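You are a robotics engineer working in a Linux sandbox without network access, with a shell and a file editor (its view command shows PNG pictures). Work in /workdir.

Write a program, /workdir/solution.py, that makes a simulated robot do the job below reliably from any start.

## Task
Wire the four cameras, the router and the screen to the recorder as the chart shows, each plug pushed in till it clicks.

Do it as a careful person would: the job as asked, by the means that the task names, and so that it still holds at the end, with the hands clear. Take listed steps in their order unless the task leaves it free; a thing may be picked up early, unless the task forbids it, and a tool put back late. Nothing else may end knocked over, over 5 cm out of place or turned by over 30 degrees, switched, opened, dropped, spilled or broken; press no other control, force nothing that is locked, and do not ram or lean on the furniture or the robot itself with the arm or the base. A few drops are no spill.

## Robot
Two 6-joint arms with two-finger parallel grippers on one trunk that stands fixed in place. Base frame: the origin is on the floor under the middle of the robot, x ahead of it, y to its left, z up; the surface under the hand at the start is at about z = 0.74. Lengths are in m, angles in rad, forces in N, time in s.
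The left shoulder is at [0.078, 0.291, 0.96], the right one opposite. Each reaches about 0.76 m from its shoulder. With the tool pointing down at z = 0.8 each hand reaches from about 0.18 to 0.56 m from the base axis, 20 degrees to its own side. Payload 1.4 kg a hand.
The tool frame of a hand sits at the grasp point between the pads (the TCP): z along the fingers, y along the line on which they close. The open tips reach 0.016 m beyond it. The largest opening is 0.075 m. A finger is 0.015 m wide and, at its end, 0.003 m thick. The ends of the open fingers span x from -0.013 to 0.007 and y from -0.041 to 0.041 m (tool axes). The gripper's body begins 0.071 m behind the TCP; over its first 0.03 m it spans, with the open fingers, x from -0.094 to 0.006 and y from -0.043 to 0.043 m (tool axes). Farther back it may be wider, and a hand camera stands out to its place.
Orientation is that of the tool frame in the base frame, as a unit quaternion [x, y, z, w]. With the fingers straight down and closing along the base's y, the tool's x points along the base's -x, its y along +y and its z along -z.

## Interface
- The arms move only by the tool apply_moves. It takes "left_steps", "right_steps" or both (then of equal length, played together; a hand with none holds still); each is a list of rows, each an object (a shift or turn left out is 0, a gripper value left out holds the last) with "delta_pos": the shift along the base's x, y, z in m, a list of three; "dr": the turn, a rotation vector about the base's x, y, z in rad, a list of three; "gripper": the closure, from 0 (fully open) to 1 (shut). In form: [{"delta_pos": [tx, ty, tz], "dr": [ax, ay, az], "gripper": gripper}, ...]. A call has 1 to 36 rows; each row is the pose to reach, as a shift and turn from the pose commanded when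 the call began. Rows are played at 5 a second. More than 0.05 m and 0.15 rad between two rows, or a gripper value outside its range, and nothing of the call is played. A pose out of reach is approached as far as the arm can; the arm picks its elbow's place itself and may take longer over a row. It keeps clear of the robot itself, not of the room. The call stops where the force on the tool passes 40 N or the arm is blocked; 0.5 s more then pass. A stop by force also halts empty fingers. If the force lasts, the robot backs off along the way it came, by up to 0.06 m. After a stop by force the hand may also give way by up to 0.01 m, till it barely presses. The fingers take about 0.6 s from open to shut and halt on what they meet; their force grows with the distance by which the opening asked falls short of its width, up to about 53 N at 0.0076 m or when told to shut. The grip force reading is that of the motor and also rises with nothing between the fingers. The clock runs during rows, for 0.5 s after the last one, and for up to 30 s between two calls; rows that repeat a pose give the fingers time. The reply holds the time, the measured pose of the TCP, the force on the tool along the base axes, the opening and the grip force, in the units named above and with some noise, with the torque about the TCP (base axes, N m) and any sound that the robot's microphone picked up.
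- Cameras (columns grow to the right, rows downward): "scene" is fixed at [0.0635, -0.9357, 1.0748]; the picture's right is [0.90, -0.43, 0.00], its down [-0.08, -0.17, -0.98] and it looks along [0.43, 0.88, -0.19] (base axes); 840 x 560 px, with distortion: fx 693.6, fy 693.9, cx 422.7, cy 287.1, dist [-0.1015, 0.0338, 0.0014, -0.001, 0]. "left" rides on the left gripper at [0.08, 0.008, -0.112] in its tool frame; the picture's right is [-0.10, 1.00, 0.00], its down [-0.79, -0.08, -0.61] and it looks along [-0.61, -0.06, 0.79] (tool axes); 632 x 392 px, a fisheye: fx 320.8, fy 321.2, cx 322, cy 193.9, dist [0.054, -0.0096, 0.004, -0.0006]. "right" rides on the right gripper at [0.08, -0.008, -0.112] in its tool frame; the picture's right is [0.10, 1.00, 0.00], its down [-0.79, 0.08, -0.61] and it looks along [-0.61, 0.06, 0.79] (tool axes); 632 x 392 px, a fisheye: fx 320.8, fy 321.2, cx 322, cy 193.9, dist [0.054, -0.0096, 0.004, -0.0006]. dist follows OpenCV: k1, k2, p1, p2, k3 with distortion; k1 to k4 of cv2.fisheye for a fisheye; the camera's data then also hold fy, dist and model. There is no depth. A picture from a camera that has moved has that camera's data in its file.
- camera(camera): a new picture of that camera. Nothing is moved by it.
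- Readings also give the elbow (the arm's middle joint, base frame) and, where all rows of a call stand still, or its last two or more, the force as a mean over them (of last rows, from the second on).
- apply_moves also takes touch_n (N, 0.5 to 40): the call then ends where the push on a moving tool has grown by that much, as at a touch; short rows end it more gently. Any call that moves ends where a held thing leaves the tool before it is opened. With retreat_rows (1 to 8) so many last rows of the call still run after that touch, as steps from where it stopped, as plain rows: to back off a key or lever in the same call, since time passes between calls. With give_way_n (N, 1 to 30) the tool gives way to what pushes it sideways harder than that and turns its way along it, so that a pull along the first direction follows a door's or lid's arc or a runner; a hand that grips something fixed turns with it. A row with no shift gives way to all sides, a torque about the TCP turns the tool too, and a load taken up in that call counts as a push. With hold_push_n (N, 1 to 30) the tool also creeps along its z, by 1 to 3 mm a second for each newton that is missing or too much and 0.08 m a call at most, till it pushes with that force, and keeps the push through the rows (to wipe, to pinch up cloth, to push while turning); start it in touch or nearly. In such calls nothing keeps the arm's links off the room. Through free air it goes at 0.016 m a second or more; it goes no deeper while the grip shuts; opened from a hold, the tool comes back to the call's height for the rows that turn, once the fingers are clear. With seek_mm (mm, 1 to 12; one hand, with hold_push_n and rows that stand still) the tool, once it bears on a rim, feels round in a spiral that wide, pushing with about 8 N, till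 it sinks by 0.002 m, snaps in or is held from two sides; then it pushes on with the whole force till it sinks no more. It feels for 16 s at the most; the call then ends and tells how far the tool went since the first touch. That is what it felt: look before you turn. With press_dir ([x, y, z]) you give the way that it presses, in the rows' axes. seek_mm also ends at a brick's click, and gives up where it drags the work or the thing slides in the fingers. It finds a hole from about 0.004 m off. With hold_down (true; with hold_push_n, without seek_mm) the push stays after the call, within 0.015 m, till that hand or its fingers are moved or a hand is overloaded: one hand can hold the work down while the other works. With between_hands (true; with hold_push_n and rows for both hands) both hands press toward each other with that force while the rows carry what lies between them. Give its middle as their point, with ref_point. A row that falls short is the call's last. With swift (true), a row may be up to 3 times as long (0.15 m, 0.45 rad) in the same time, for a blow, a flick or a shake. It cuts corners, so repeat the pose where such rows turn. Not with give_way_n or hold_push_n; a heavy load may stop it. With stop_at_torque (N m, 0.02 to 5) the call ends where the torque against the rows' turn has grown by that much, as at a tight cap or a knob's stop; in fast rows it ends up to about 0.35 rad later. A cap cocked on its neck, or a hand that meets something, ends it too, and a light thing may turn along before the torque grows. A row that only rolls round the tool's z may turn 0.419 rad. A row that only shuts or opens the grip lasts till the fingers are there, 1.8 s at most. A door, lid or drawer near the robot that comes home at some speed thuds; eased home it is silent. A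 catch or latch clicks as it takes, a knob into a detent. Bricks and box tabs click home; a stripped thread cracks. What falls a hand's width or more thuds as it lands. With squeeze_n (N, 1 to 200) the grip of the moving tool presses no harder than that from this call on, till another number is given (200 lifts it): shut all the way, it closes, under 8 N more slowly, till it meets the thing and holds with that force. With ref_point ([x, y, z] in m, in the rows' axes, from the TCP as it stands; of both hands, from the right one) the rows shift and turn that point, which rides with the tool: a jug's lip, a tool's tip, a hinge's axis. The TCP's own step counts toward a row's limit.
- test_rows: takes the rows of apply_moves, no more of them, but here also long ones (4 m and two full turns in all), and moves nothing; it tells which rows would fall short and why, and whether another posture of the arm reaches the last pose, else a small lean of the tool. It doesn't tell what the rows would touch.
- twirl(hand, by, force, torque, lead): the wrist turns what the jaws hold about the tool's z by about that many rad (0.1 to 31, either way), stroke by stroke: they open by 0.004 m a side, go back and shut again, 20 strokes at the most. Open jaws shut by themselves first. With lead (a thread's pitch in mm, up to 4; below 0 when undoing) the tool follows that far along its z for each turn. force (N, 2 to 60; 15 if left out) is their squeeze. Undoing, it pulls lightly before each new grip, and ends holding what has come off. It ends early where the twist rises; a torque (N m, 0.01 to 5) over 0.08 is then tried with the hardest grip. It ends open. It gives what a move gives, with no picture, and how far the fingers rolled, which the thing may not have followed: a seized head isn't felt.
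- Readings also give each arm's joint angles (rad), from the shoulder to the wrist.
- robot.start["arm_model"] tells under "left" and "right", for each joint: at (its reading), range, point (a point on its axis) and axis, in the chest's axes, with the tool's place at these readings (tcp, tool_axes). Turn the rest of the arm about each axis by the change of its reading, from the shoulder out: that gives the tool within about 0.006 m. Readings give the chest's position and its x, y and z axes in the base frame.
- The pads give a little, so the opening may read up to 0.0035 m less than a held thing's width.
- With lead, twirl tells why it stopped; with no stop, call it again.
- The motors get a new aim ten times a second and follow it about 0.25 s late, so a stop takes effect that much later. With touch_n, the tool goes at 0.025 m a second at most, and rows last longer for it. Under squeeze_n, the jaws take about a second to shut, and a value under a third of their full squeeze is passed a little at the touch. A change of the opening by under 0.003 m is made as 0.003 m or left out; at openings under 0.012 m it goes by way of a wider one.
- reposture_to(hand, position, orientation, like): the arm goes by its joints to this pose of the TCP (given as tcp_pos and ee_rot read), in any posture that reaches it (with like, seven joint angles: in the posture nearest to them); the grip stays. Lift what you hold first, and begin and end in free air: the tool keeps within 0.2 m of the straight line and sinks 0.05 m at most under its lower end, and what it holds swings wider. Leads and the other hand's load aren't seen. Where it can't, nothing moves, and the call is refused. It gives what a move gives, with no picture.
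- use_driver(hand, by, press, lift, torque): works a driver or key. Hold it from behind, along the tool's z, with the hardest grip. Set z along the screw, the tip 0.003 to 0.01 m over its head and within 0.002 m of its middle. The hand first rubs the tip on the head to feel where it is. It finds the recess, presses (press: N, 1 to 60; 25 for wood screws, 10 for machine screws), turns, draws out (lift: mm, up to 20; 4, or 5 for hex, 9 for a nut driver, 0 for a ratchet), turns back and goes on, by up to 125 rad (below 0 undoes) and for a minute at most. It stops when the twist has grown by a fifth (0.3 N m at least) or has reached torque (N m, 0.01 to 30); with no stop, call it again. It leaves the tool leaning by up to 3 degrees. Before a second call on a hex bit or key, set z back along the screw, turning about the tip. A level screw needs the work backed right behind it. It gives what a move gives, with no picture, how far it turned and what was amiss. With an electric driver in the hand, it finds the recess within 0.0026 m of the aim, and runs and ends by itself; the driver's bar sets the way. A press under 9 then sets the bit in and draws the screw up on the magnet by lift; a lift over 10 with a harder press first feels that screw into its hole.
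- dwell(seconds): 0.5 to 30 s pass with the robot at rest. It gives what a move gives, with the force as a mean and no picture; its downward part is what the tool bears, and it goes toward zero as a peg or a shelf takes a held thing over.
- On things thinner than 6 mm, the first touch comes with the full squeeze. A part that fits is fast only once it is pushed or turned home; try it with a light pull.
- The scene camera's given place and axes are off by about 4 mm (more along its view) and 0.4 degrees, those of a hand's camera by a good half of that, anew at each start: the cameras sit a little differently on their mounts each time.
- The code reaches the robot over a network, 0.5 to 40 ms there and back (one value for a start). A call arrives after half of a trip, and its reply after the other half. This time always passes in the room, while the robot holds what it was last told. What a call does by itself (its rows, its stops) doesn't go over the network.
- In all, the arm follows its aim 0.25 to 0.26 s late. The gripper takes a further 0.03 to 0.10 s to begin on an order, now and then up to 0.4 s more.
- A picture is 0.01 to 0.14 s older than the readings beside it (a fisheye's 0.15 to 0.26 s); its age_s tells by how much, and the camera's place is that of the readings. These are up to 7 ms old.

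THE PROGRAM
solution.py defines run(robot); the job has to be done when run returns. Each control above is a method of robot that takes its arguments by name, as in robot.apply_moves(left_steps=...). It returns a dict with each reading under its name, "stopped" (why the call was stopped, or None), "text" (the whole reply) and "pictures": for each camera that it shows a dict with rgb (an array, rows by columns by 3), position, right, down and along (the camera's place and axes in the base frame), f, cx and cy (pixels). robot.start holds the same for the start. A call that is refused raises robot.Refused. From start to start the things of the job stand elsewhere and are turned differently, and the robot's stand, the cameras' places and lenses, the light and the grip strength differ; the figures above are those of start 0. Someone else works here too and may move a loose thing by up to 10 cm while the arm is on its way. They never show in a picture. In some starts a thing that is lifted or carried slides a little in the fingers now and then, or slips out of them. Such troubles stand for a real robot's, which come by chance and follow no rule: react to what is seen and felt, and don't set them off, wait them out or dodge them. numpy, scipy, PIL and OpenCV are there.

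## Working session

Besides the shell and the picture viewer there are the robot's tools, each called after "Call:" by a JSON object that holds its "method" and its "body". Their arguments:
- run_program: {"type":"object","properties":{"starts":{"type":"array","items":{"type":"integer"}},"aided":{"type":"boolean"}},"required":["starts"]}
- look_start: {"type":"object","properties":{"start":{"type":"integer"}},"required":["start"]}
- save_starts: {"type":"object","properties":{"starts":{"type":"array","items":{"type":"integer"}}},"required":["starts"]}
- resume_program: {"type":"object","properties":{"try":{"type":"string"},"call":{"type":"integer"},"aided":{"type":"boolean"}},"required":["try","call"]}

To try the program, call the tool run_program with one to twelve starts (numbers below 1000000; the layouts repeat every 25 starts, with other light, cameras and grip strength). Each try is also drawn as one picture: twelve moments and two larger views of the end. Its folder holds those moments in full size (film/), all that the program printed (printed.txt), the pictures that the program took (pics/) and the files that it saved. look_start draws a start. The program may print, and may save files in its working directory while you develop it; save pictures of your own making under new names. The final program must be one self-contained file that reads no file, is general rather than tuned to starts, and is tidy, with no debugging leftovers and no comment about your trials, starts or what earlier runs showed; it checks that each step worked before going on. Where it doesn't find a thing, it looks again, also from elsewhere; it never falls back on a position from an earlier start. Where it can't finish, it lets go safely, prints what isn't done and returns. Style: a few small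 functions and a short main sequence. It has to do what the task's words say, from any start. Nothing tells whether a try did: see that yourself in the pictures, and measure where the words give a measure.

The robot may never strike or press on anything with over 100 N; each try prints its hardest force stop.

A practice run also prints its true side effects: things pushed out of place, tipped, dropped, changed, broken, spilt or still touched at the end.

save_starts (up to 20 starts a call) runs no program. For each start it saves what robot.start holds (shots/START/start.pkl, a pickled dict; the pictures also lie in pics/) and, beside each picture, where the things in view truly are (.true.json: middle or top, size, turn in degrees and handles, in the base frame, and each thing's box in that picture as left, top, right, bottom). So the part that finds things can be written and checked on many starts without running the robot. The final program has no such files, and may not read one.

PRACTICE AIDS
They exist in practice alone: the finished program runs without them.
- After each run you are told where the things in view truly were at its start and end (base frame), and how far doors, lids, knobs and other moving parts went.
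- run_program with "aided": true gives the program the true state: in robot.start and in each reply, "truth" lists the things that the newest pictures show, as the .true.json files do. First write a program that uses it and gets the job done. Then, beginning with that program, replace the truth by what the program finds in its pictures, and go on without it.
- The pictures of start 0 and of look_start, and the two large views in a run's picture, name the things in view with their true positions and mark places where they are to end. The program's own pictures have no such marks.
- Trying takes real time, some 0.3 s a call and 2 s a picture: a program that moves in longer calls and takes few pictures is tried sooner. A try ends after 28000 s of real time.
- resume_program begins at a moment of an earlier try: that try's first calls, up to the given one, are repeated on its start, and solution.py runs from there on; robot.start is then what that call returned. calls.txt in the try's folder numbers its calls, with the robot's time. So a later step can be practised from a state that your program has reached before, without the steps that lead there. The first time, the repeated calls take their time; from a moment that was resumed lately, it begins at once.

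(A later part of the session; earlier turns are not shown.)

View /workdir/tmp/m0.png

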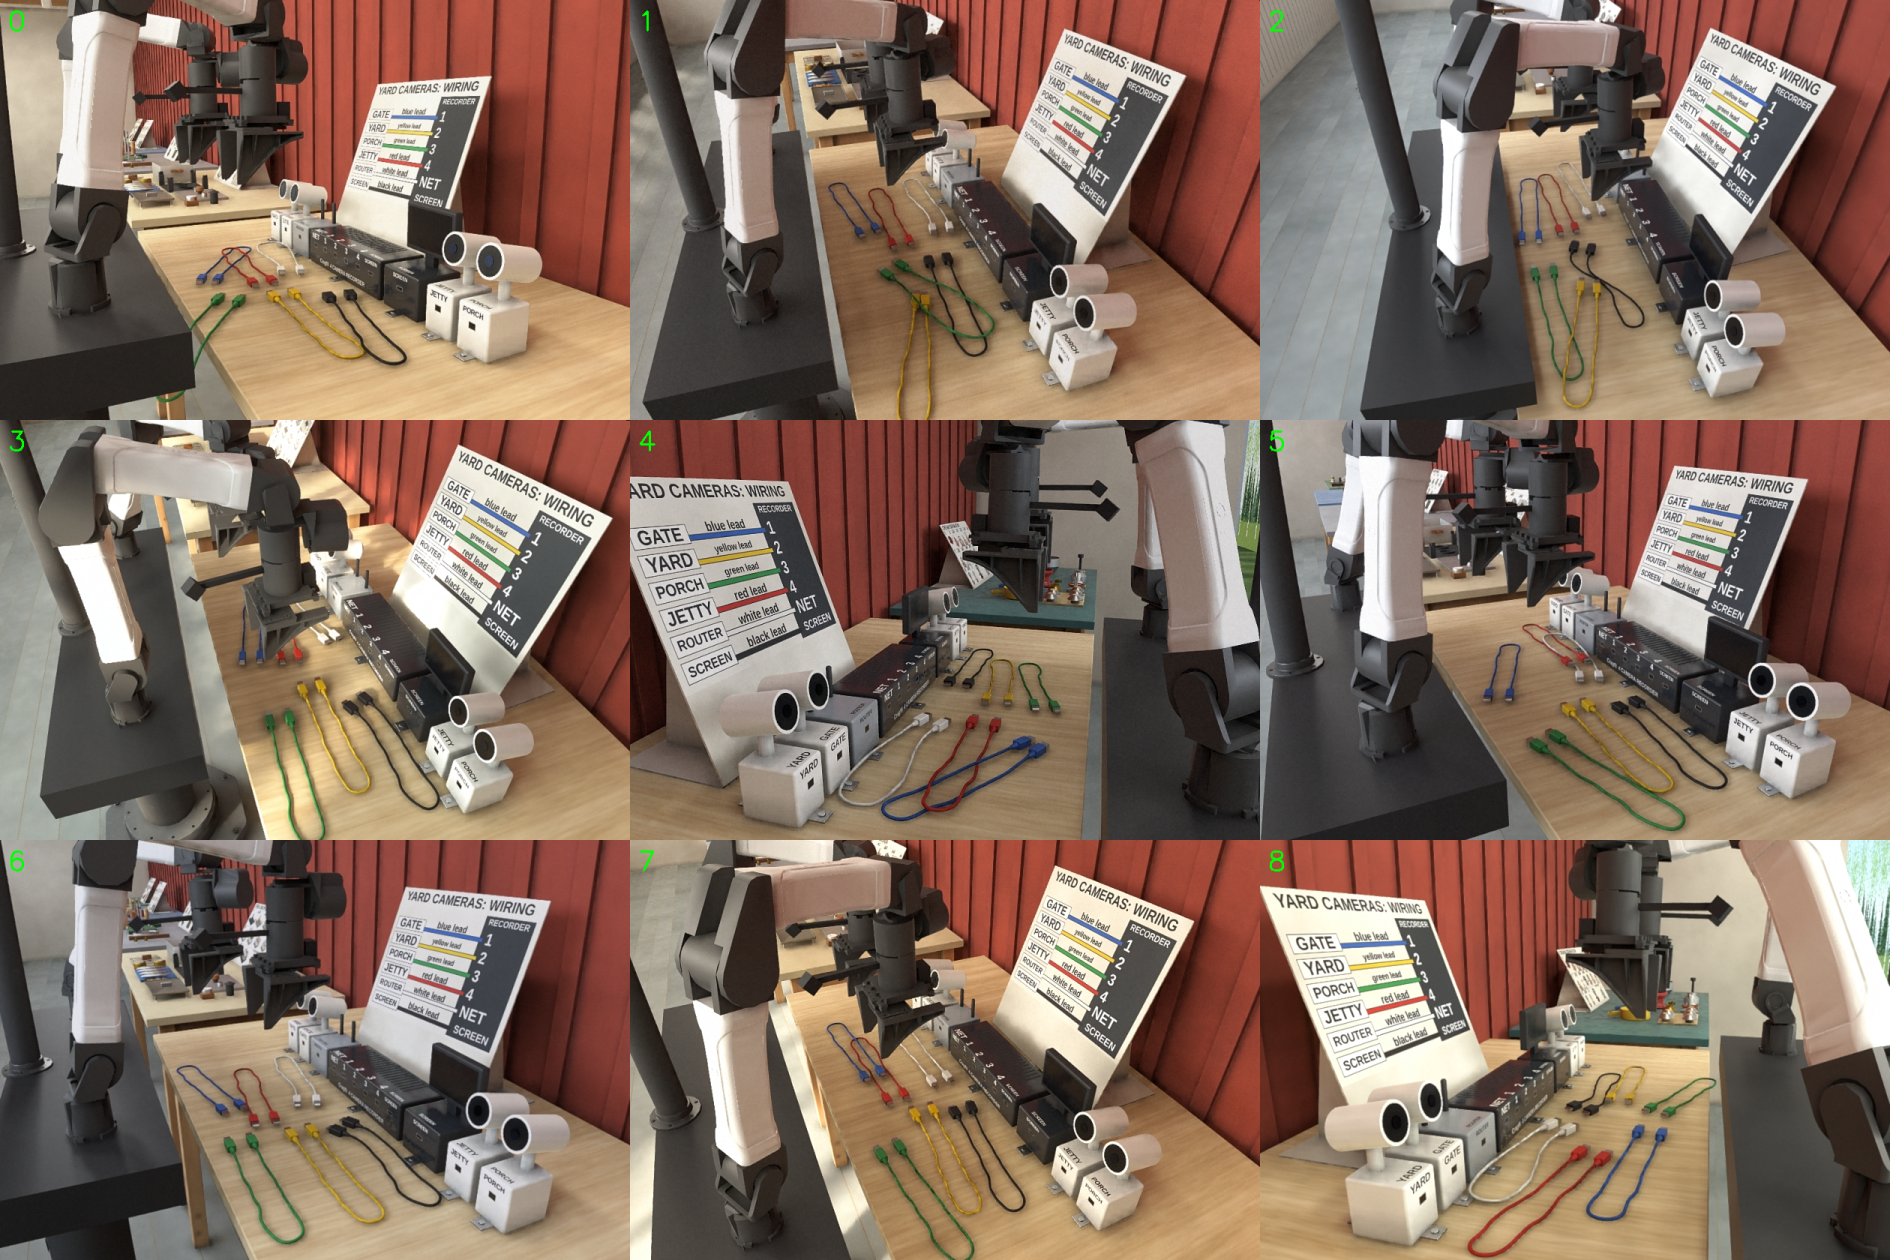

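View /workdir/tmp/m1.png

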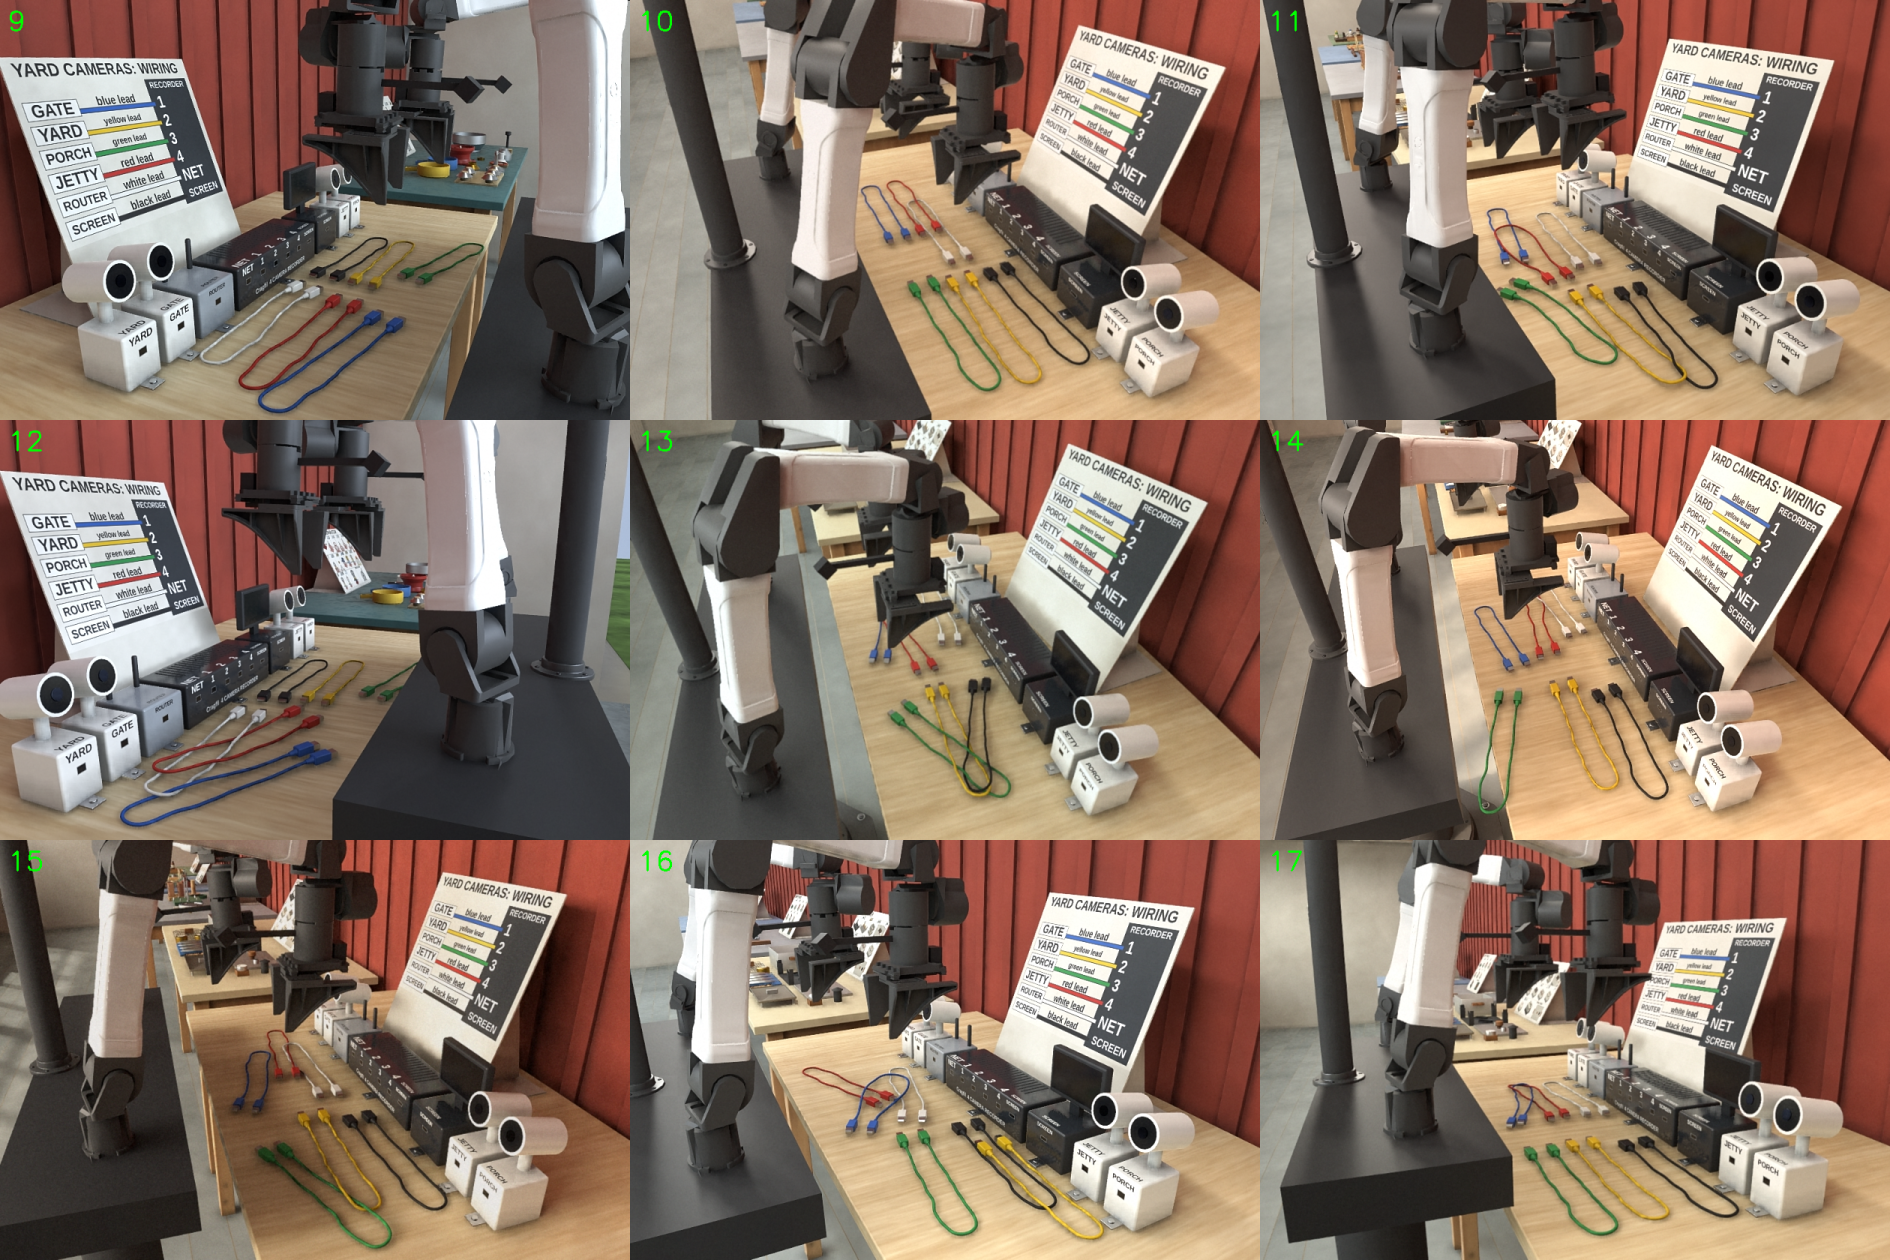

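View /workdir/tmp/m2.png

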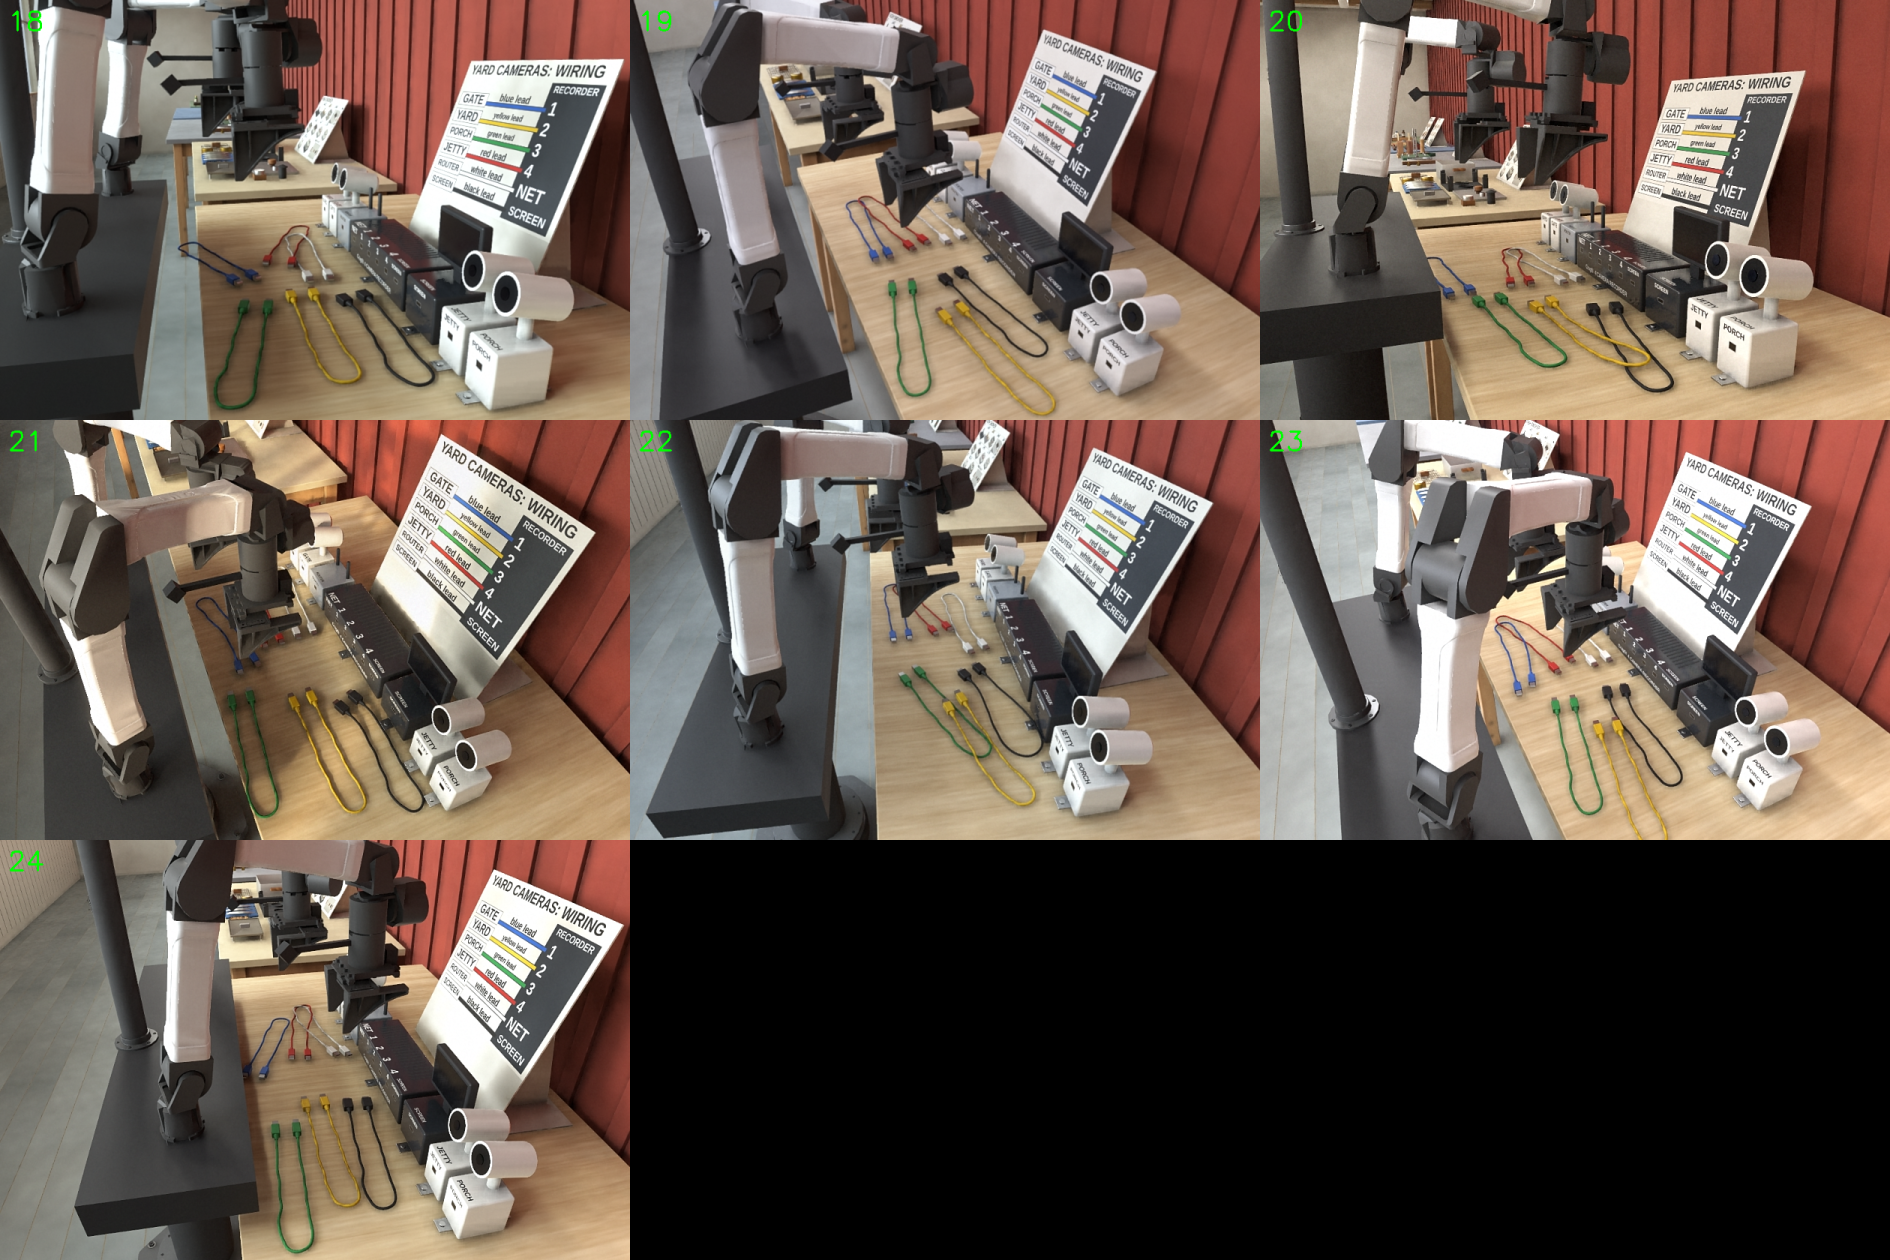

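```bash
cd /workdir; python3 -c "
import json
names=set()
for s in range(25):
    seen={}
    for c in ['scene','left','right']:
        for t in json.load(open(f'shots/{s}/pics/000_{c}.true.json'))['things']:
            names.add((t['name'],tuple(t.get('size',[]))))
            if 'plug' in t['name']:
                seen[(t['name'],tuple(t['centre']))]=t
    print(s,' '.join(f\"{k[0][:3]}({k[1][0]:.2f},{k[1][1]:.2f},{k[1][2]*1000-740:.0f};{t['yaw']:.0f})\" for k,t in sorted(seen.items())))
print(names)
"
python3 -c "
import pickle,cv2,numpy as np
d=pickle.load(open('/workdir/shots/9/start.pkl','rb'))
im=d['pictures']['scene']['rgb'][200:560,60:680,::-1]
cv2.imwrite('/workdir/tmp/a.png',cv2.resize(im,None,fx=2.5,fy=2.5,interpolation=cv2.INTER_CUBIC))
"
```

```text
0 blu(0.29,0.07,6;152) blu(0.32,0.05,7;147) gre(0.29,-0.06,7;-37) gre(0.32,-0.09,6;-38) red(0.38,0.00,6;179) red(0.41,-0.00,6;179) whi(0.46,0.05,6;163) whi(0.49,0.04,6;163) yel(0.38,-0.09,6;0) yel(0.42,-0.09,6;-2)
1 blu(0.26,0.03,6;-170) blu(0.30,0.03,6;-170) gre(0.29,-0.14,6;28) gre(0.33,-0.12,6;30) red(0.33,-0.04,6;-178) red(0.36,-0.04,6;-178) whi(0.43,-0.01,6;172) whi(0.47,-0.02,6;172) yel(0.33,-0.23,6;-20) yel(0.34,-0.24,6;-13)
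2 blu(0.19,0.02,6;174) blu(0.23,0.02,6;174) gre(0.20,-0.10,6;2) gre(0.24,-0.11,6;-4) red(0.28,0.03,6;-177) red(0.32,0.04,6;-177) whi(0.36,0.09,6;-174) whi(0.40,0.09,6;-174) yel(0.29,-0.16,6;-19) yel(0.32,-0.18,6;-13)
3 blu(0.28,-0.10,6;166) blu(0.32,-0.11,6;166) gre(0.30,-0.30,6;-4) gre(0.34,-0.31,6;-4) red(0.37,-0.12,6;173) red(0.41,-0.13,6;174) whi(0.48,-0.09,6;-165) whi(0.51,-0.09,6;-165) yel(0.38,-0.24,6;0) yel(0.42,-0.24,6;0)
4 blu(0.25,0.04,6;155) blu(0.28,0.02,7;147) gre(0.24,-0.15,6;19) gre(0.28,-0.14,6;15) red(0.33,-0.04,6;-180) red(0.37,-0.04,6;178) whi(0.42,-0.01,6;163) whi(0.46,-0.02,6;163) yel(0.33,-0.16,6;6) yel(0.37,-0.15,6;3)
5 blu(0.27,-0.02,6;155) blu(0.31,-0.04,6;155) gre(0.29,-0.23,6;16) gre(0.33,-0.22,6;16) red(0.48,0.05,6;-180) red(0.52,0.05,6;-180) whi(0.47,-0.03,6;157) whi(0.50,-0.04,6;157) yel(0.38,-0.14,6;0) yel(0.42,-0.14,6;0)
6 blu(0.29,-0.09,6;-170) blu(0.33,-0.09,6;-170) gre(0.27,-0.23,6;-2) gre(0.31,-0.23,6;-2) red(0.34,-0.16,6;172) red(0.38,-0.17,6;172) whi(0.45,-0.12,6;160) whi(0.48,-0.13,6;160) yel(0.38,-0.24,6;0) yel(0.42,-0.24,6;0)
7 blu(0.33,0.10,6;-174) blu(0.37,0.11,6;-175) gre(0.28,-0.14,6;6) gre(0.32,-0.14,6;6) red(0.35,0.00,6;-178) red(0.39,0.01,6;-178) whi(0.46,0.02,6;-179) whi(0.50,0.02,6;-179) yel(0.39,-0.07,6;0) yel(0.42,-0.07,6;-5)
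8 blu(0.26,-0.12,6;174) blu(0.30,-0.12,6;174) gre(0.26,-0.23,6;-21) gre(0.29,-0.24,6;-21) red(0.34,-0.01,6;165) red(0.38,-0.02,6;165) whi(0.42,-0.10,6;158) whi(0.46,-0.12,6;158) yel(0.34,-0.28,6;0) yel(0.38,-0.28,6;0)
9 blu(0.30,0.05,6;167) blu(0.34,0.04,6;167) gre(0.31,-0.15,6;-18) gre(0.34,-0.16,6;-18) red(0.38,0.02,6;175) red(0.42,0.01,6;175) whi(0.47,-0.01,6;166) whi(0.51,-0.01,6;166) yel(0.38,-0.09,6;1) yel(0.42,-0.10,6;-2)
10 blu(0.27,0.11,6;179) blu(0.31,0.11,6;179) gre(0.26,-0.08,6;3) gre(0.30,-0.08,6;3) red(0.34,0.11,6;-180) red(0.38,0.11,6;-179) whi(0.36,-0.01,6;-179) whi(0.40,-0.01,6;-179) yel(0.33,-0.09,6;0) yel(0.37,-0.09,6;0)
11 blu(0.27,0.05,6;170) blu(0.31,0.05,6;170) gre(0.23,-0.08,6;32) gre(0.26,-0.06,6;32) red(0.32,-0.06,6;-175) red(0.35,-0.06,6;-175) whi(0.39,-0.03,6;176) whi(0.43,-0.03,6;176) yel(0.33,-0.14,6;0) yel(0.37,-0.14,6;1)
12 blu(0.27,0.17,6;147) blu(0.30,0.16,6;149) gre(0.24,-0.10,6;-14) gre(0.28,-0.11,6;-14) red(0.33,0.06,6;161) red(0.37,0.03,6;161) whi(0.42,0.07,7;-173) whi(0.46,0.07,6;180) yel(0.33,-0.04,6;0) yel(0.37,-0.04,6;0)
13 blu(0.30,0.06,6;158) blu(0.33,0.05,7;160) gre(0.30,-0.15,6;25) gre(0.34,-0.13,7;25) red(0.38,-0.01,6;-178) red(0.42,-0.01,6;-174) whi(0.47,0.07,6;165) whi(0.51,0.06,6;165) yel(0.39,-0.10,6;-3) yel(0.41,-0.10,6;0)
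14 blu(0.30,-0.03,6;-171) blu(0.34,-0.03,6;-171) gre(0.27,-0.13,6;-18) gre(0.30,-0.14,6;-18) red(0.38,-0.01,6;174) red(0.42,-0.01,6;-179) whi(0.47,0.05,6;-176) whi(0.51,0.05,6;-172) yel(0.38,-0.14,6;0) yel(0.42,-0.14,6;0)
15 blu(0.28,-0.05,6;152) blu(0.31,-0.07,6;152) gre(0.29,-0.23,6;22) gre(0.32,-0.23,6;19) red(0.39,0.06,6;171) red(0.42,0.05,7;173) whi(0.44,-0.05,6;178) whi(0.48,-0.06,6;178) yel(0.38,-0.14,6;0) yel(0.42,-0.14,6;0)
16 blu(0.30,-0.09,6;148) blu(0.34,-0.11,6;148) gre(0.37,-0.18,6;-8) gre(0.41,-0.19,6;-8) red(0.37,-0.01,6;-159) red(0.41,0.00,6;-159) whi(0.40,-0.09,6;152) whi(0.44,-0.11,6;152) yel(0.48,-0.27,6;-2) yel(0.52,-0.28,6;-2)
17 blu(0.26,-0.02,6;156) blu(0.29,-0.01,6;155) gre(0.26,-0.18,6;0) gre(0.29,-0.18,6;0) red(0.34,-0.01,6;177) red(0.38,-0.00,6;178) whi(0.42,-0.01,6;174) whi(0.46,-0.01,6;174) yel(0.33,-0.18,6;0) yel(0.37,-0.18,6;0)
18 blu(0.29,0.01,6;-156) blu(0.33,0.02,6;-156) gre(0.30,-0.12,6;-14) gre(0.34,-0.12,6;-14) red(0.37,0.09,6;162) red(0.42,0.07,7;162) whi(0.43,-0.01,6;-179) whi(0.47,-0.01,6;178) yel(0.38,-0.09,6;0) yel(0.42,-0.09,6;0)
19 blu(0.31,-0.04,6;179) blu(0.34,-0.04,6;-178) gre(0.31,-0.16,6;-15) gre(0.35,-0.17,6;-15) red(0.40,-0.03,6;-168) red(0.43,-0.02,6;-166) whi(0.48,-0.04,6;-174) whi(0.52,-0.03,6;-174) yel(0.38,-0.28,6;9) yel(0.41,-0.27,6;9)
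20 blu(0.21,-0.13,6;-174) blu(0.25,-0.13,6;-174) gre(0.25,-0.20,6;8) gre(0.29,-0.20,6;7) red(0.33,-0.11,6;169) red(0.37,-0.12,6;178) whi(0.43,-0.14,6;-176) whi(0.46,-0.13,6;-170) yel(0.34,-0.26,6;9) yel(0.37,-0.24,6;1)
21 blu(0.30,-0.04,6;177) blu(0.34,-0.03,6;-173) gre(0.26,-0.12,6;-6) gre(0.30,-0.13,6;-6) red(0.38,0.02,6;177) red(0.42,0.02,6;179) whi(0.46,0.02,6;175) whi(0.50,0.01,6;175) yel(0.38,-0.18,6;0) yel(0.42,-0.18,6;0)
22 blu(0.28,0.09,6;-177) blu(0.32,0.09,6;-177) gre(0.30,-0.08,6;23) gre(0.34,-0.06,6;26) red(0.39,0.10,6;-161) red(0.42,0.11,6;-159) whi(0.46,0.01,6;-164) whi(0.50,0.02,6;-164) yel(0.38,-0.18,6;13) yel(0.41,-0.16,6;16)
23 blu(0.28,0.07,6;171) blu(0.31,0.08,6;165) gre(0.33,-0.02,6;-13) gre(0.37,-0.03,6;-13) red(0.38,0.10,6;-171) red(0.42,0.12,6;-172) whi(0.47,0.09,6;-177) whi(0.51,0.09,6;-177) yel(0.38,-0.12,6;-10) yel(0.42,-0.13,6;-10)
24 blu(0.18,0.01,6;159) blu(0.21,-0.01,6;159) gre(0.21,-0.21,6;-5) gre(0.25,-0.21,6;-5) red(0.29,0.06,6;171) red(0.32,0.05,6;172) whi(0.38,0.05,6;-161) whi(0.41,0.04,6;-166) yel(0.28,-0.14,6;0) yel(0.32,-0.14,6;0)
{('yellow lead', ()), ('black lead', ()), ('blue lead', ()), ('white plug', (0.016, 0.013, 0.053)), ('green plug', (0.016, 0.013, 0.053)), ('blue plug', (0.016, 0.013, 0.053)), ('yellow plug', (0.016, 0.013, 0.053)), ('green lead', ()), ('red plug', (0.016, 0.013, 0.053)), ('white lead', ()), ('red lead', ())}
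```

View /workdir/tmp/a.png

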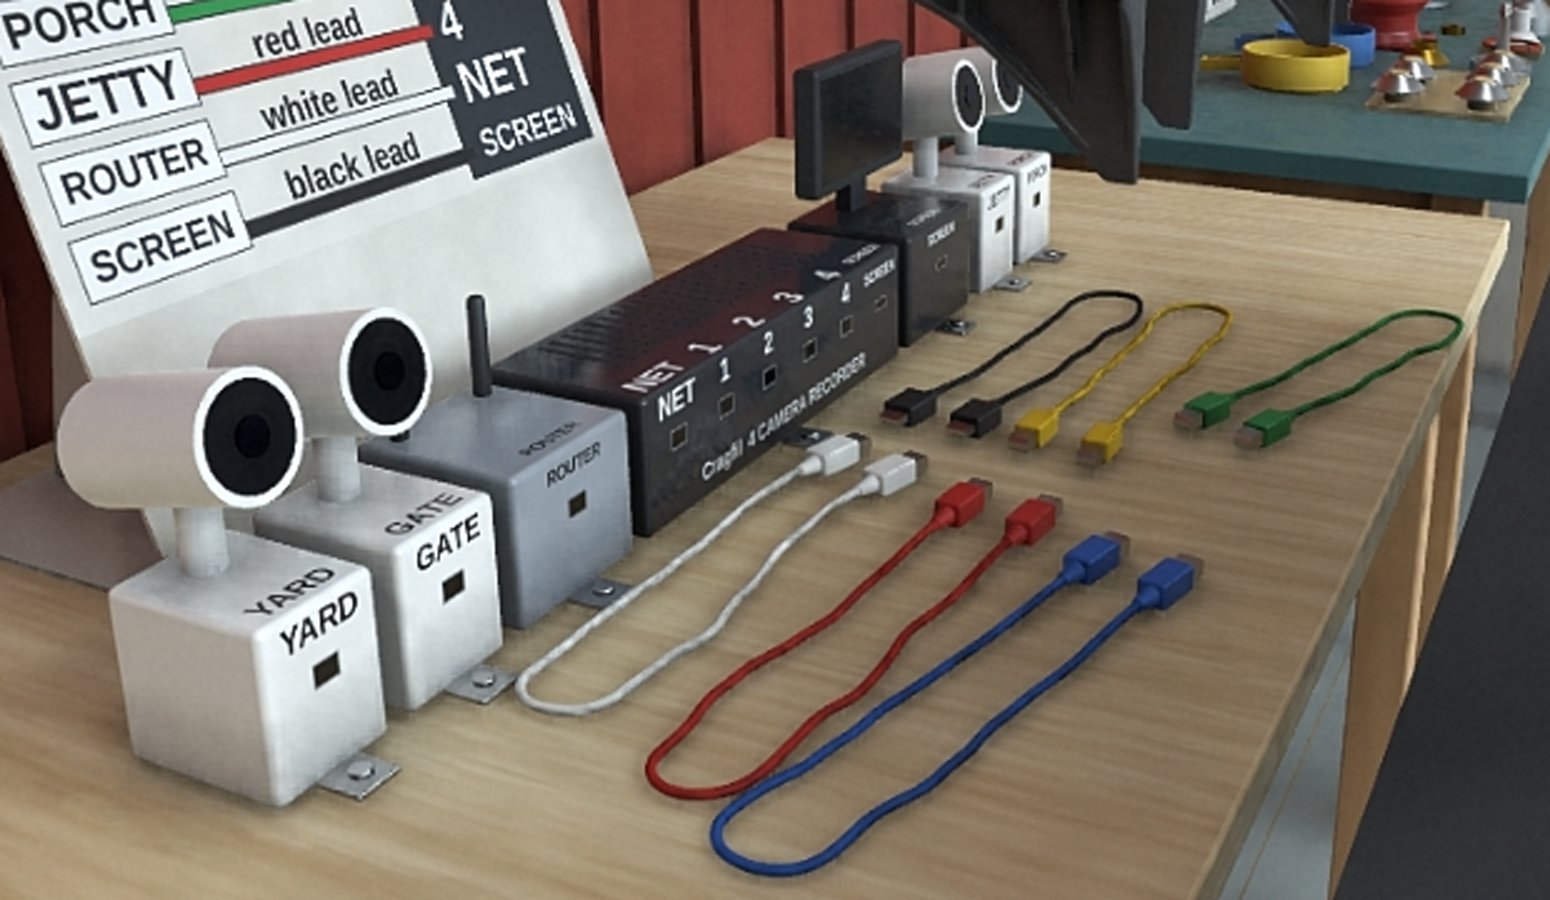

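```bash
cd /workdir; cat > solution.py <<'EOF'
import numpy as np, pickle, time, os, sys
from scipy.spatial.transform import Rotation as Rot

def tool_rot(yaw, tilt):
    base = np.array([[-1,0,0],[0,1,0],[0,0,-1.]])
    return Rot.from_euler('z',yaw).as_matrix() @ Rot.from_euler('y',-tilt).as_matrix() @ base

class Arm:
    def __init__(s, robot, side):
        s.robot, s.side = robot, side
        s.take(robot.start)
        s.cp, s.cR = s.p.copy(), s.R.copy()
    def take(s, r):
        s.r = r
        s.p = np.array(r[s.side+'_tcp_pos']); s.R = Rot.from_quat(r[s.side+'_ee_rot']).as_matrix()
    def go(s, p, R, grip=None, hold=0, **kw):
        d = np.array(p)-s.cp; w = Rot.from_matrix(R@s.cR.T).as_rotvec()
        n = int(max(np.linalg.norm(d)/0.03, np.linalg.norm(w)/0.12))+1
        rows=[dict(delta_pos=list(d*k/n), dr=list(w*k/n)) for k in list(range(1,n+1))+[n]*hold]
        if grip is not None:
            for r in rows: r['gripper']=grip
        t=time.time()
        r = s.robot.apply_moves(**{s.side+'_steps':rows}, **kw)
        s.take(r); s.cp=np.array(p,float); s.cR=R
        print(s.side,'go',np.round(p,4),'err',np.round((s.p-s.cp)*1000,1),np.round(np.degrees(Rot.from_matrix(s.R@R.T).as_rotvec()),2),r['stopped'],r[s.side+'_ft_force'],'t',r['t'],'real',round(time.time()-t,2), list(r['pictures']))
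        return r

def run(robot):
    print(os.getcwd(), os.listdir('.'), [a for a in dir(robot) if not a.startswith('_')])
    print(robot.start.get('truth'))
    log=[]
    A=Arm(robot,'right')
    def look():
        t=time.time()
        r=robot.camera(camera='right'); log.append((A.r,r)); print('pic',time.time()-t)
        return r
    r=A.go([0.33,-0.10,0.95],tool_rot(0,0.5))
    print(r['text'], r.keys())
    r=look(); print(r['text'], r.keys(), r.get('truth'))
    for p,yaw,t in [([0.42,-0.05,0.84],0,0.5),([0.48,-0.05,0.80],0,0.5),([0.48,-0.15,0.80],0,0.5),([0.48,-0.30,0.80],0,0.5),([0.48,-0.18,0.80],1.57,0.5),([0.42,-0.11,0.80],1.57,0.5),([0.42,-0.11,0.77],1.57,0.5),([0.42,-0.11,0.80],0.8,0.),([0.42,-0.13,0.78],0,0.)]:
        A.go(p,tool_rot(yaw,t))
        r=look()
    print(r.get('truth'))
    pickle.dump(log,open('log.pkl','wb'))
EOF
```

```text
(no output)
```

Call:
{"method": "run_program", "body": {"starts": [0], "aided": true}}

```text
start 0: the program ran to its end; ended at 18 s after 20 calls; force stops 0; side effects: none; picture: runs/003_start0/film.png
truly, at the start (base frame, m): blue lead middle [0.384, 0.187, 0.744]; blue plug middle [0.29, 0.068, 0.746], turned 152.0 degrees; blue plug middle [0.319, 0.052, 0.747], turned 147.0 degrees; yellow lead middle [0.401, -0.243, 0.743]; yellow plug middle [0.384, -0.092, 0.746], turned 0.0 degrees; yellow plug middle [0.424, -0.094, 0.746], turned -2.0 degrees; green lead middle [0.215, -0.191, 0.73]; green plug middle [0.288, -0.061, 0.747], turned -37.0 degrees; green plug middle [0.319, -0.085, 0.746], turned -38.0 degrees; red lead middle [0.4, 0.15, 0.745]; red plug middle [0.375, 0.003, 0.746], turned 179.0 degrees; red plug middle [0.414, -0.002, 0.746], turned 179.0 degrees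; white lead middle [0.503, 0.187, 0.744]; white plug middle [0.455, 0.048, 0.746], turned 163.0 degrees; white plug middle [0.493, 0.036, 0.746], turned 163.0 degrees; black lead middle [0.462, -0.288, 0.744]
truly, at the end (base frame, m): blue lead middle [0.384, 0.187, 0.744]; blue plug middle [0.29, 0.068, 0.746], turned 152.0 degrees; blue plug middle [0.319, 0.052, 0.747], turned 147.0 degrees; yellow lead middle [0.401, -0.243, 0.743]; yellow plug middle [0.384, -0.092, 0.746], turned 0.0 degrees; yellow plug middle [0.424, -0.094, 0.746], turned -2.0 degrees; green lead middle [0.215, -0.191, 0.73]; green plug middle [0.288, -0.061, 0.747], turned -37.0 degrees; green plug middle [0.319, -0.085, 0.746], turned -38.0 degrees; red lead middle [0.4, 0.15, 0.745]; red plug middle [0.375, 0.003, 0.746], turned 179.0 degrees; red plug middle [0.414, -0.002, 0.746], turned 179.0 degrees; white lead middle [0.503, 0.187, 0.744]; white plug middle [0.455, 0.048, 0.746], turned 163.0 degrees; white plug middle [0.493, 0.036, 0.746], turned 163.0 degrees; black lead middle [0.462, -0.288, 0.744]

[{'name': 'blue lead', 'centre': [0.384, 0.187, 0.744], 'corners': [[0.332, 0.073, 0.747], [0.461, 0.267, 0.742], [0.432, 0.288, 0.742], [0.301, 0.09, 0.746]], 'top_z': 0.747}, {'name': 'blue plug', 'centre': [0.29, 0.068, 0.746], 'size': [0.016, 0.013, 0.053], 'yaw': 152.0, 'tilt': 90, 'foot_top_z': [0.74, 0.753]}, {'name': 'blue plug', 'centre': [0.319, 0.052, 0.747], 'size': [0.016, 0.013, 0.053], 'yaw': 147.0, 'tilt': 89, 'foot_top_z': [0.74, 0.754]}, {'name': 'yellow lead', 'centre': [0.401, -0.243, 0.743], 'corners': [[0.387, -0.35, 0.742], [0.418, -0.351, 0.742], [0.423, -0.119, 0.746], [0.384, -0.116, 0.746]], 'top_z': 0.746}, {'name': 'yellow plug', 'centre': [0.384, -0.092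, 0.746], 'size': [0.016, 0.013, 0.053], 'yaw': 0.0, 'tilt': 90, 'foot_top_z': [0.74, 0.753]}, {'name': 'yellow plug', 'centre': [0.424, -0.094, 0.746], 'size': [0.016, 0.013, 0.053], 'yaw': -2.0, 'tilt': 90, 'foot_top_z': [0.74, 0.753]}, {'name': 'green lead', 'centre': [0.215, -0.191, 0.73], 'corners': [[0.17, -0.284, 0.704], [0.304, -0.104, 0.746], [0.273, -0.08, 0.747], [0.144, -0.268, 0.697]], 'top_z': 0.747}, {'name': 'green plug', 'centre': [0.288, -0.061, 0.747], 'size': [0.016, 0.013, 0.053], 'yaw': -37.0, 'tilt': 89, 'foot_top_z': [0.74, 0.754]}, {'name': 'green plug', 'centre': [0.319, -0.085, 0.746], 'size': [0.016, 0.013, 0.053], 'yaw': -38.0, 'tilt': 90, 'foot_top_z': [0.74, 0.753]}, {'name': 'red lead', 'centre': [0.4, 0.15, 0.745], 'corners': [[0.414, 0.023, 0.746], [0.418, 0.263, 0.748], [0.392, 0.263, 0.748], [0.376, 0.027, 0.746]], 'top_z': 0.748}, {'name': 'red plug', 'centre': [0.375, 0.003, 0.746], 'size': [0.016, 0.013, 0.053], 'yaw': 179.0, 'tilt': 90, 'foot_top_z': [0.74, 0.753]}, {'name': 'red plug', 'centre': [0.414, -0.002, 0.746], 'size': [0.016, 0.013, 0.053], 'yaw': 179.0, 'tilt': 90, 'foot_top_z': [0.74, 0.753]}, {'name': 'white lead', 'centre': [0.503, 0.187, 0.744], 'corners': [[0.501, 0.06, 0.746], [0.54, 0.285, 0.744], [0.495, 0.293, 0.742], [0.462, 0.072, 0.746]], 'top_z': 0.746}, {'name': 'white plug', 'centre': [0.455, 0.048, 0.746], 'size': [0.016, 0.013, 0.053], 'yaw': 163.0, 'tilt': 90, 'foot_top_z': [0.74, 0.753]}, {'name': 'white plug', 'centre': [0.493, 0.036, 0.746], 'size': [0.016, 0.013, 0.053], 'yaw': 163.0, 'tilt': 90, 'foot_top_z': [0.74, 0.753]}, {'name': 'black lead', 'centre': [0.462, -0.288, 0.744], 'corners': [[0.455, -0.398, 0.743], [0.507, -0.169, 0.747], [0.469, -0.163, 0.746], [0.427, -0.394, 0.745]], 'top_z': 0.747}]
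```

```bash
cd /workdir; ls runs/003_start0 runs/003_start0/pics; cut -c1-420 runs/003_start0/printed.txt | grep -v "^\[{"; head -5 runs/003_start0/calls.txt | cut -c1-300
```

```text
runs/003_start0:
calls.txt
film
film.png
log.pkl
pics
printed.txt
solution.py

runs/003_start0/pics:
000_left.json
000_left.png
000_right.json
000_right.png
000_scene.json
000_scene.png
002_right.json
002_right.png
004_right.json
004_right.png
006_right.json
006_right.png
009_right.json
009_right.png
011_right.json
011_right.png
014_right.json
014_right.png
016_right.json
016_right.png
018_right.json
018_right.png
020_right.json
020_right.png
023_right.json
023_right.png
/workdir/runs/003_start0 ['.link', 'solution.py', 'printed.txt', 'pics'] ['Refused', 'start']
right go [ 0.33 -0.1   0.95] err [ 0.3  1.  -1.8] [-0.03  0.63  0.11] None [0.0, 0.1, -0.5] t 1.8 real 1.29 []
t: 1.8
left_tcp_pos: [0.2926, 0.1592, 0.9869]
left_ee_rot: [0.001, 1.0, -0.003, -0.004]
left_ft_force: [-0.1, 0.2, 0.3]
left_wrist_torque: [-0.03, 0.02, 0.04]
left_width: 0.075
left_grasp_force: 0.2
left_joint angles: [0.466, 0.148, 0.0, 1.641, 1.356, 1.562, 0.464]
left_elbow: [0.1129, 0.2741, 1.221]
right_tcp_pos: [0.3303, -0.099, 0.9482]
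right_ee_rot: [-0.001, 0.97, 0.0, 0.242]
right_ft_force: [0.0, 0.1, -0.5]
right_wrist_torque: [0.04, -0.04, -0.03]
right_width: 0.075
right_grasp_force: 0.0
right_joint angles: [0.717, 0.037, 0.0, 1.93, 0.792, 1.885, 0.654]
right_elbow: [0.082, -0.2799, 1.2241]
right joints allow a turn about the tool's z of: [1.396, -2.793]
chest position: [0.0, 0.0, 0.9601]
chest axes: [[1.0, 0.0, 0.0], [0.0, 1.0, 0.0], [0.0, 0.0, 1.0]] dict_keys(['stopped', 'text', 't', 'left_tcp_pos', 'left_ee_rot', 'left_ft_force', 'left_wrist_torque', 'left_width', 'left_grasp_force', 'left_joint angles', 'left_elbow', 'right_tcp_pos', 'right_ee_rot', 'right_ft_force', 'right_wrist_torque', 'right_width', 'right_grasp_force', 'right_joint angles', 'right_elbow', "right joints allow a turn about the 
pic 0.8718070983886719
taken dict_keys(['stopped', 'text', 'taken', 'truth', 'pictures']) [{'name': 'blue lead', 'centre': [0.384, 0.187, 0.744], 'corners': [[0.332, 0.073, 0.747], [0.461, 0.267, 0.742], [0.432, 0.288, 0.742], [0.301, 0.09, 0.746]], 'top_z': 0.747}, {'name': 'blue plug', 'centre': [0.29, 0.068, 0.746], 'size': [0.016, 0.013, 0.053], 'yaw': 152.0, 'tilt': 90, 'foot_top_z': [0.74, 0.753]}, {'name': 'blue plug', 'centre': [0.
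right go [ 0.42 -0.05  0.84] err [-4.7 -2.6  2. ] [-0.08 -0.06 -0.14] None [-3.0, -1.1, 1.4] t 3.5 real 1.19 []
pic 0.7733244895935059
right go [ 0.48 -0.05  0.8 ] err [-3.4 -0.3  3.8] [ 0.06 -0.17 -0.22] None [-8.2, -4.4, 0.6] t 4.7 real 0.87 []
pic 0.7525360584259033
right go [ 0.48 -0.15  0.8 ] err [-2.3  1.1 -5.2] [-0.39  0.63 -0.34] None [4.8, 3.1, -2.3] t 6.0 real 1.03 []
pic 0.9846270084381104
right go [ 0.48 -0.3   0.8 ] err [-3.   0.3 -3.5] [-0.03  0.99 -0.36] None [2.6, 0.2, -1.9] t 7.8 real 1.27 []
pic 0.7245662212371826
right go [ 0.48 -0.18  0.8 ] err [-0.6 -2.4  2.6] [-0.24 -0.14 -0.41] None [-6.4, -0.2, 0.0] t 11.2 real 2.39 []
pic 1.124394178390503
right go [ 0.42 -0.11  0.8 ] err [ 0.2 -1.4 -3.9] [0.17 1.06 0.48] None [6.1, 0.5, -1.7] t 12.5 real 1.03 []
pic 0.7603278160095215
right go [ 0.42 -0.11  0.77] err [4.5 1.4 7.6] [ 0.76 -0.51  0.42] None [0.0, -0.9, 1.3] t 13.5 real 0.76 []
pic 0.8022964000701904
right go [ 0.42 -0.11  0.8 ] err [ 0.4 -1.2  3.5] [ 0.66 -0.09  0.32] None [-5.9, -2.7, 0.3] t 15.7 real 1.6 []
pic 0.7511842250823975
right go [ 0.42 -0.13  0.78] err [-0.1  3.6  1.2] [0.34 0.11 0.69] None [2.7, 0.8, 0.5] t 17.6 real 1.53 []
pic 0.9976158142089844
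1 1.8 s apply_moves
2 1.8 s camera
3 3.5 s apply_moves
4 3.5 s camera
5 4.7 s apply_moves
```

View /workdir/runs/003_start0/film.png

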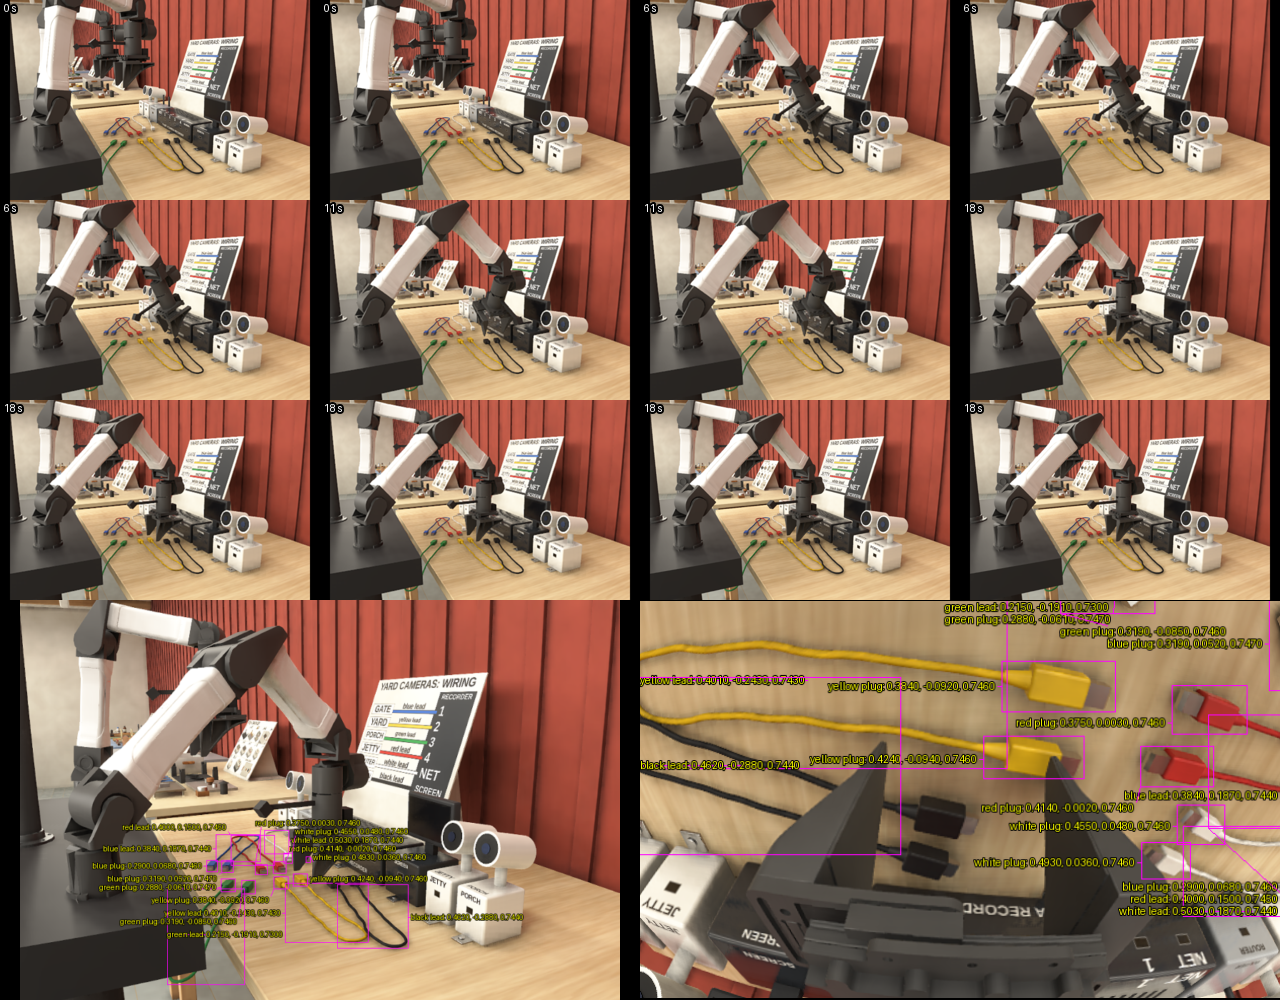

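```bash
cd /workdir; cat > mont.py <<'EOF'
import sys,cv2,numpy as np,os
def mont(files,out,cols=3,scale=1.0,crop=None):
    ims=[]
    for f in files:
        im=cv2.imread(f)
        if 'scene' not in f and 'film' not in f: im=im[::-1,::-1].copy()
        if crop: im=im[crop[1]:crop[3],crop[0]:crop[2]]
        im=cv2.resize(im,None,fx=scale,fy=scale,interpolation=cv2.INTER_CUBIC if scale>1 else cv2.INTER_AREA)
        cv2.putText(im,os.path.basename(f)[:-4],(4,16),0,0.5,(0,255,0),1)
        ims.append(im)
    h=max(i.shape[0] for i in ims); w=max(i.shape[1] for i in ims)
    ims=[cv2.copyMakeBorder(i,0,h-i.shape[0],0,w-i.shape[1],0) for i in ims]
    while len(ims)%cols: ims.append(ims[0]*0)
    cv2.imwrite(out,np.vstack([np.hstack(ims[i:i+cols]) for i in range(0,len(ims),cols)]))
if __name__=='__main__':
    crop=os.environ.get('CROP'); crop=[int(v) for v in crop.split(',')] if crop else None
    mont(sys.argv[3:],'tmp/a.png',int(sys.argv[1]),float(sys.argv[2]),crop)
EOF
python3 mont.py 3 1 $(ls runs/003_start0/pics/*_right.png | sed -n 2,10p)
```

```text
(no output)
```

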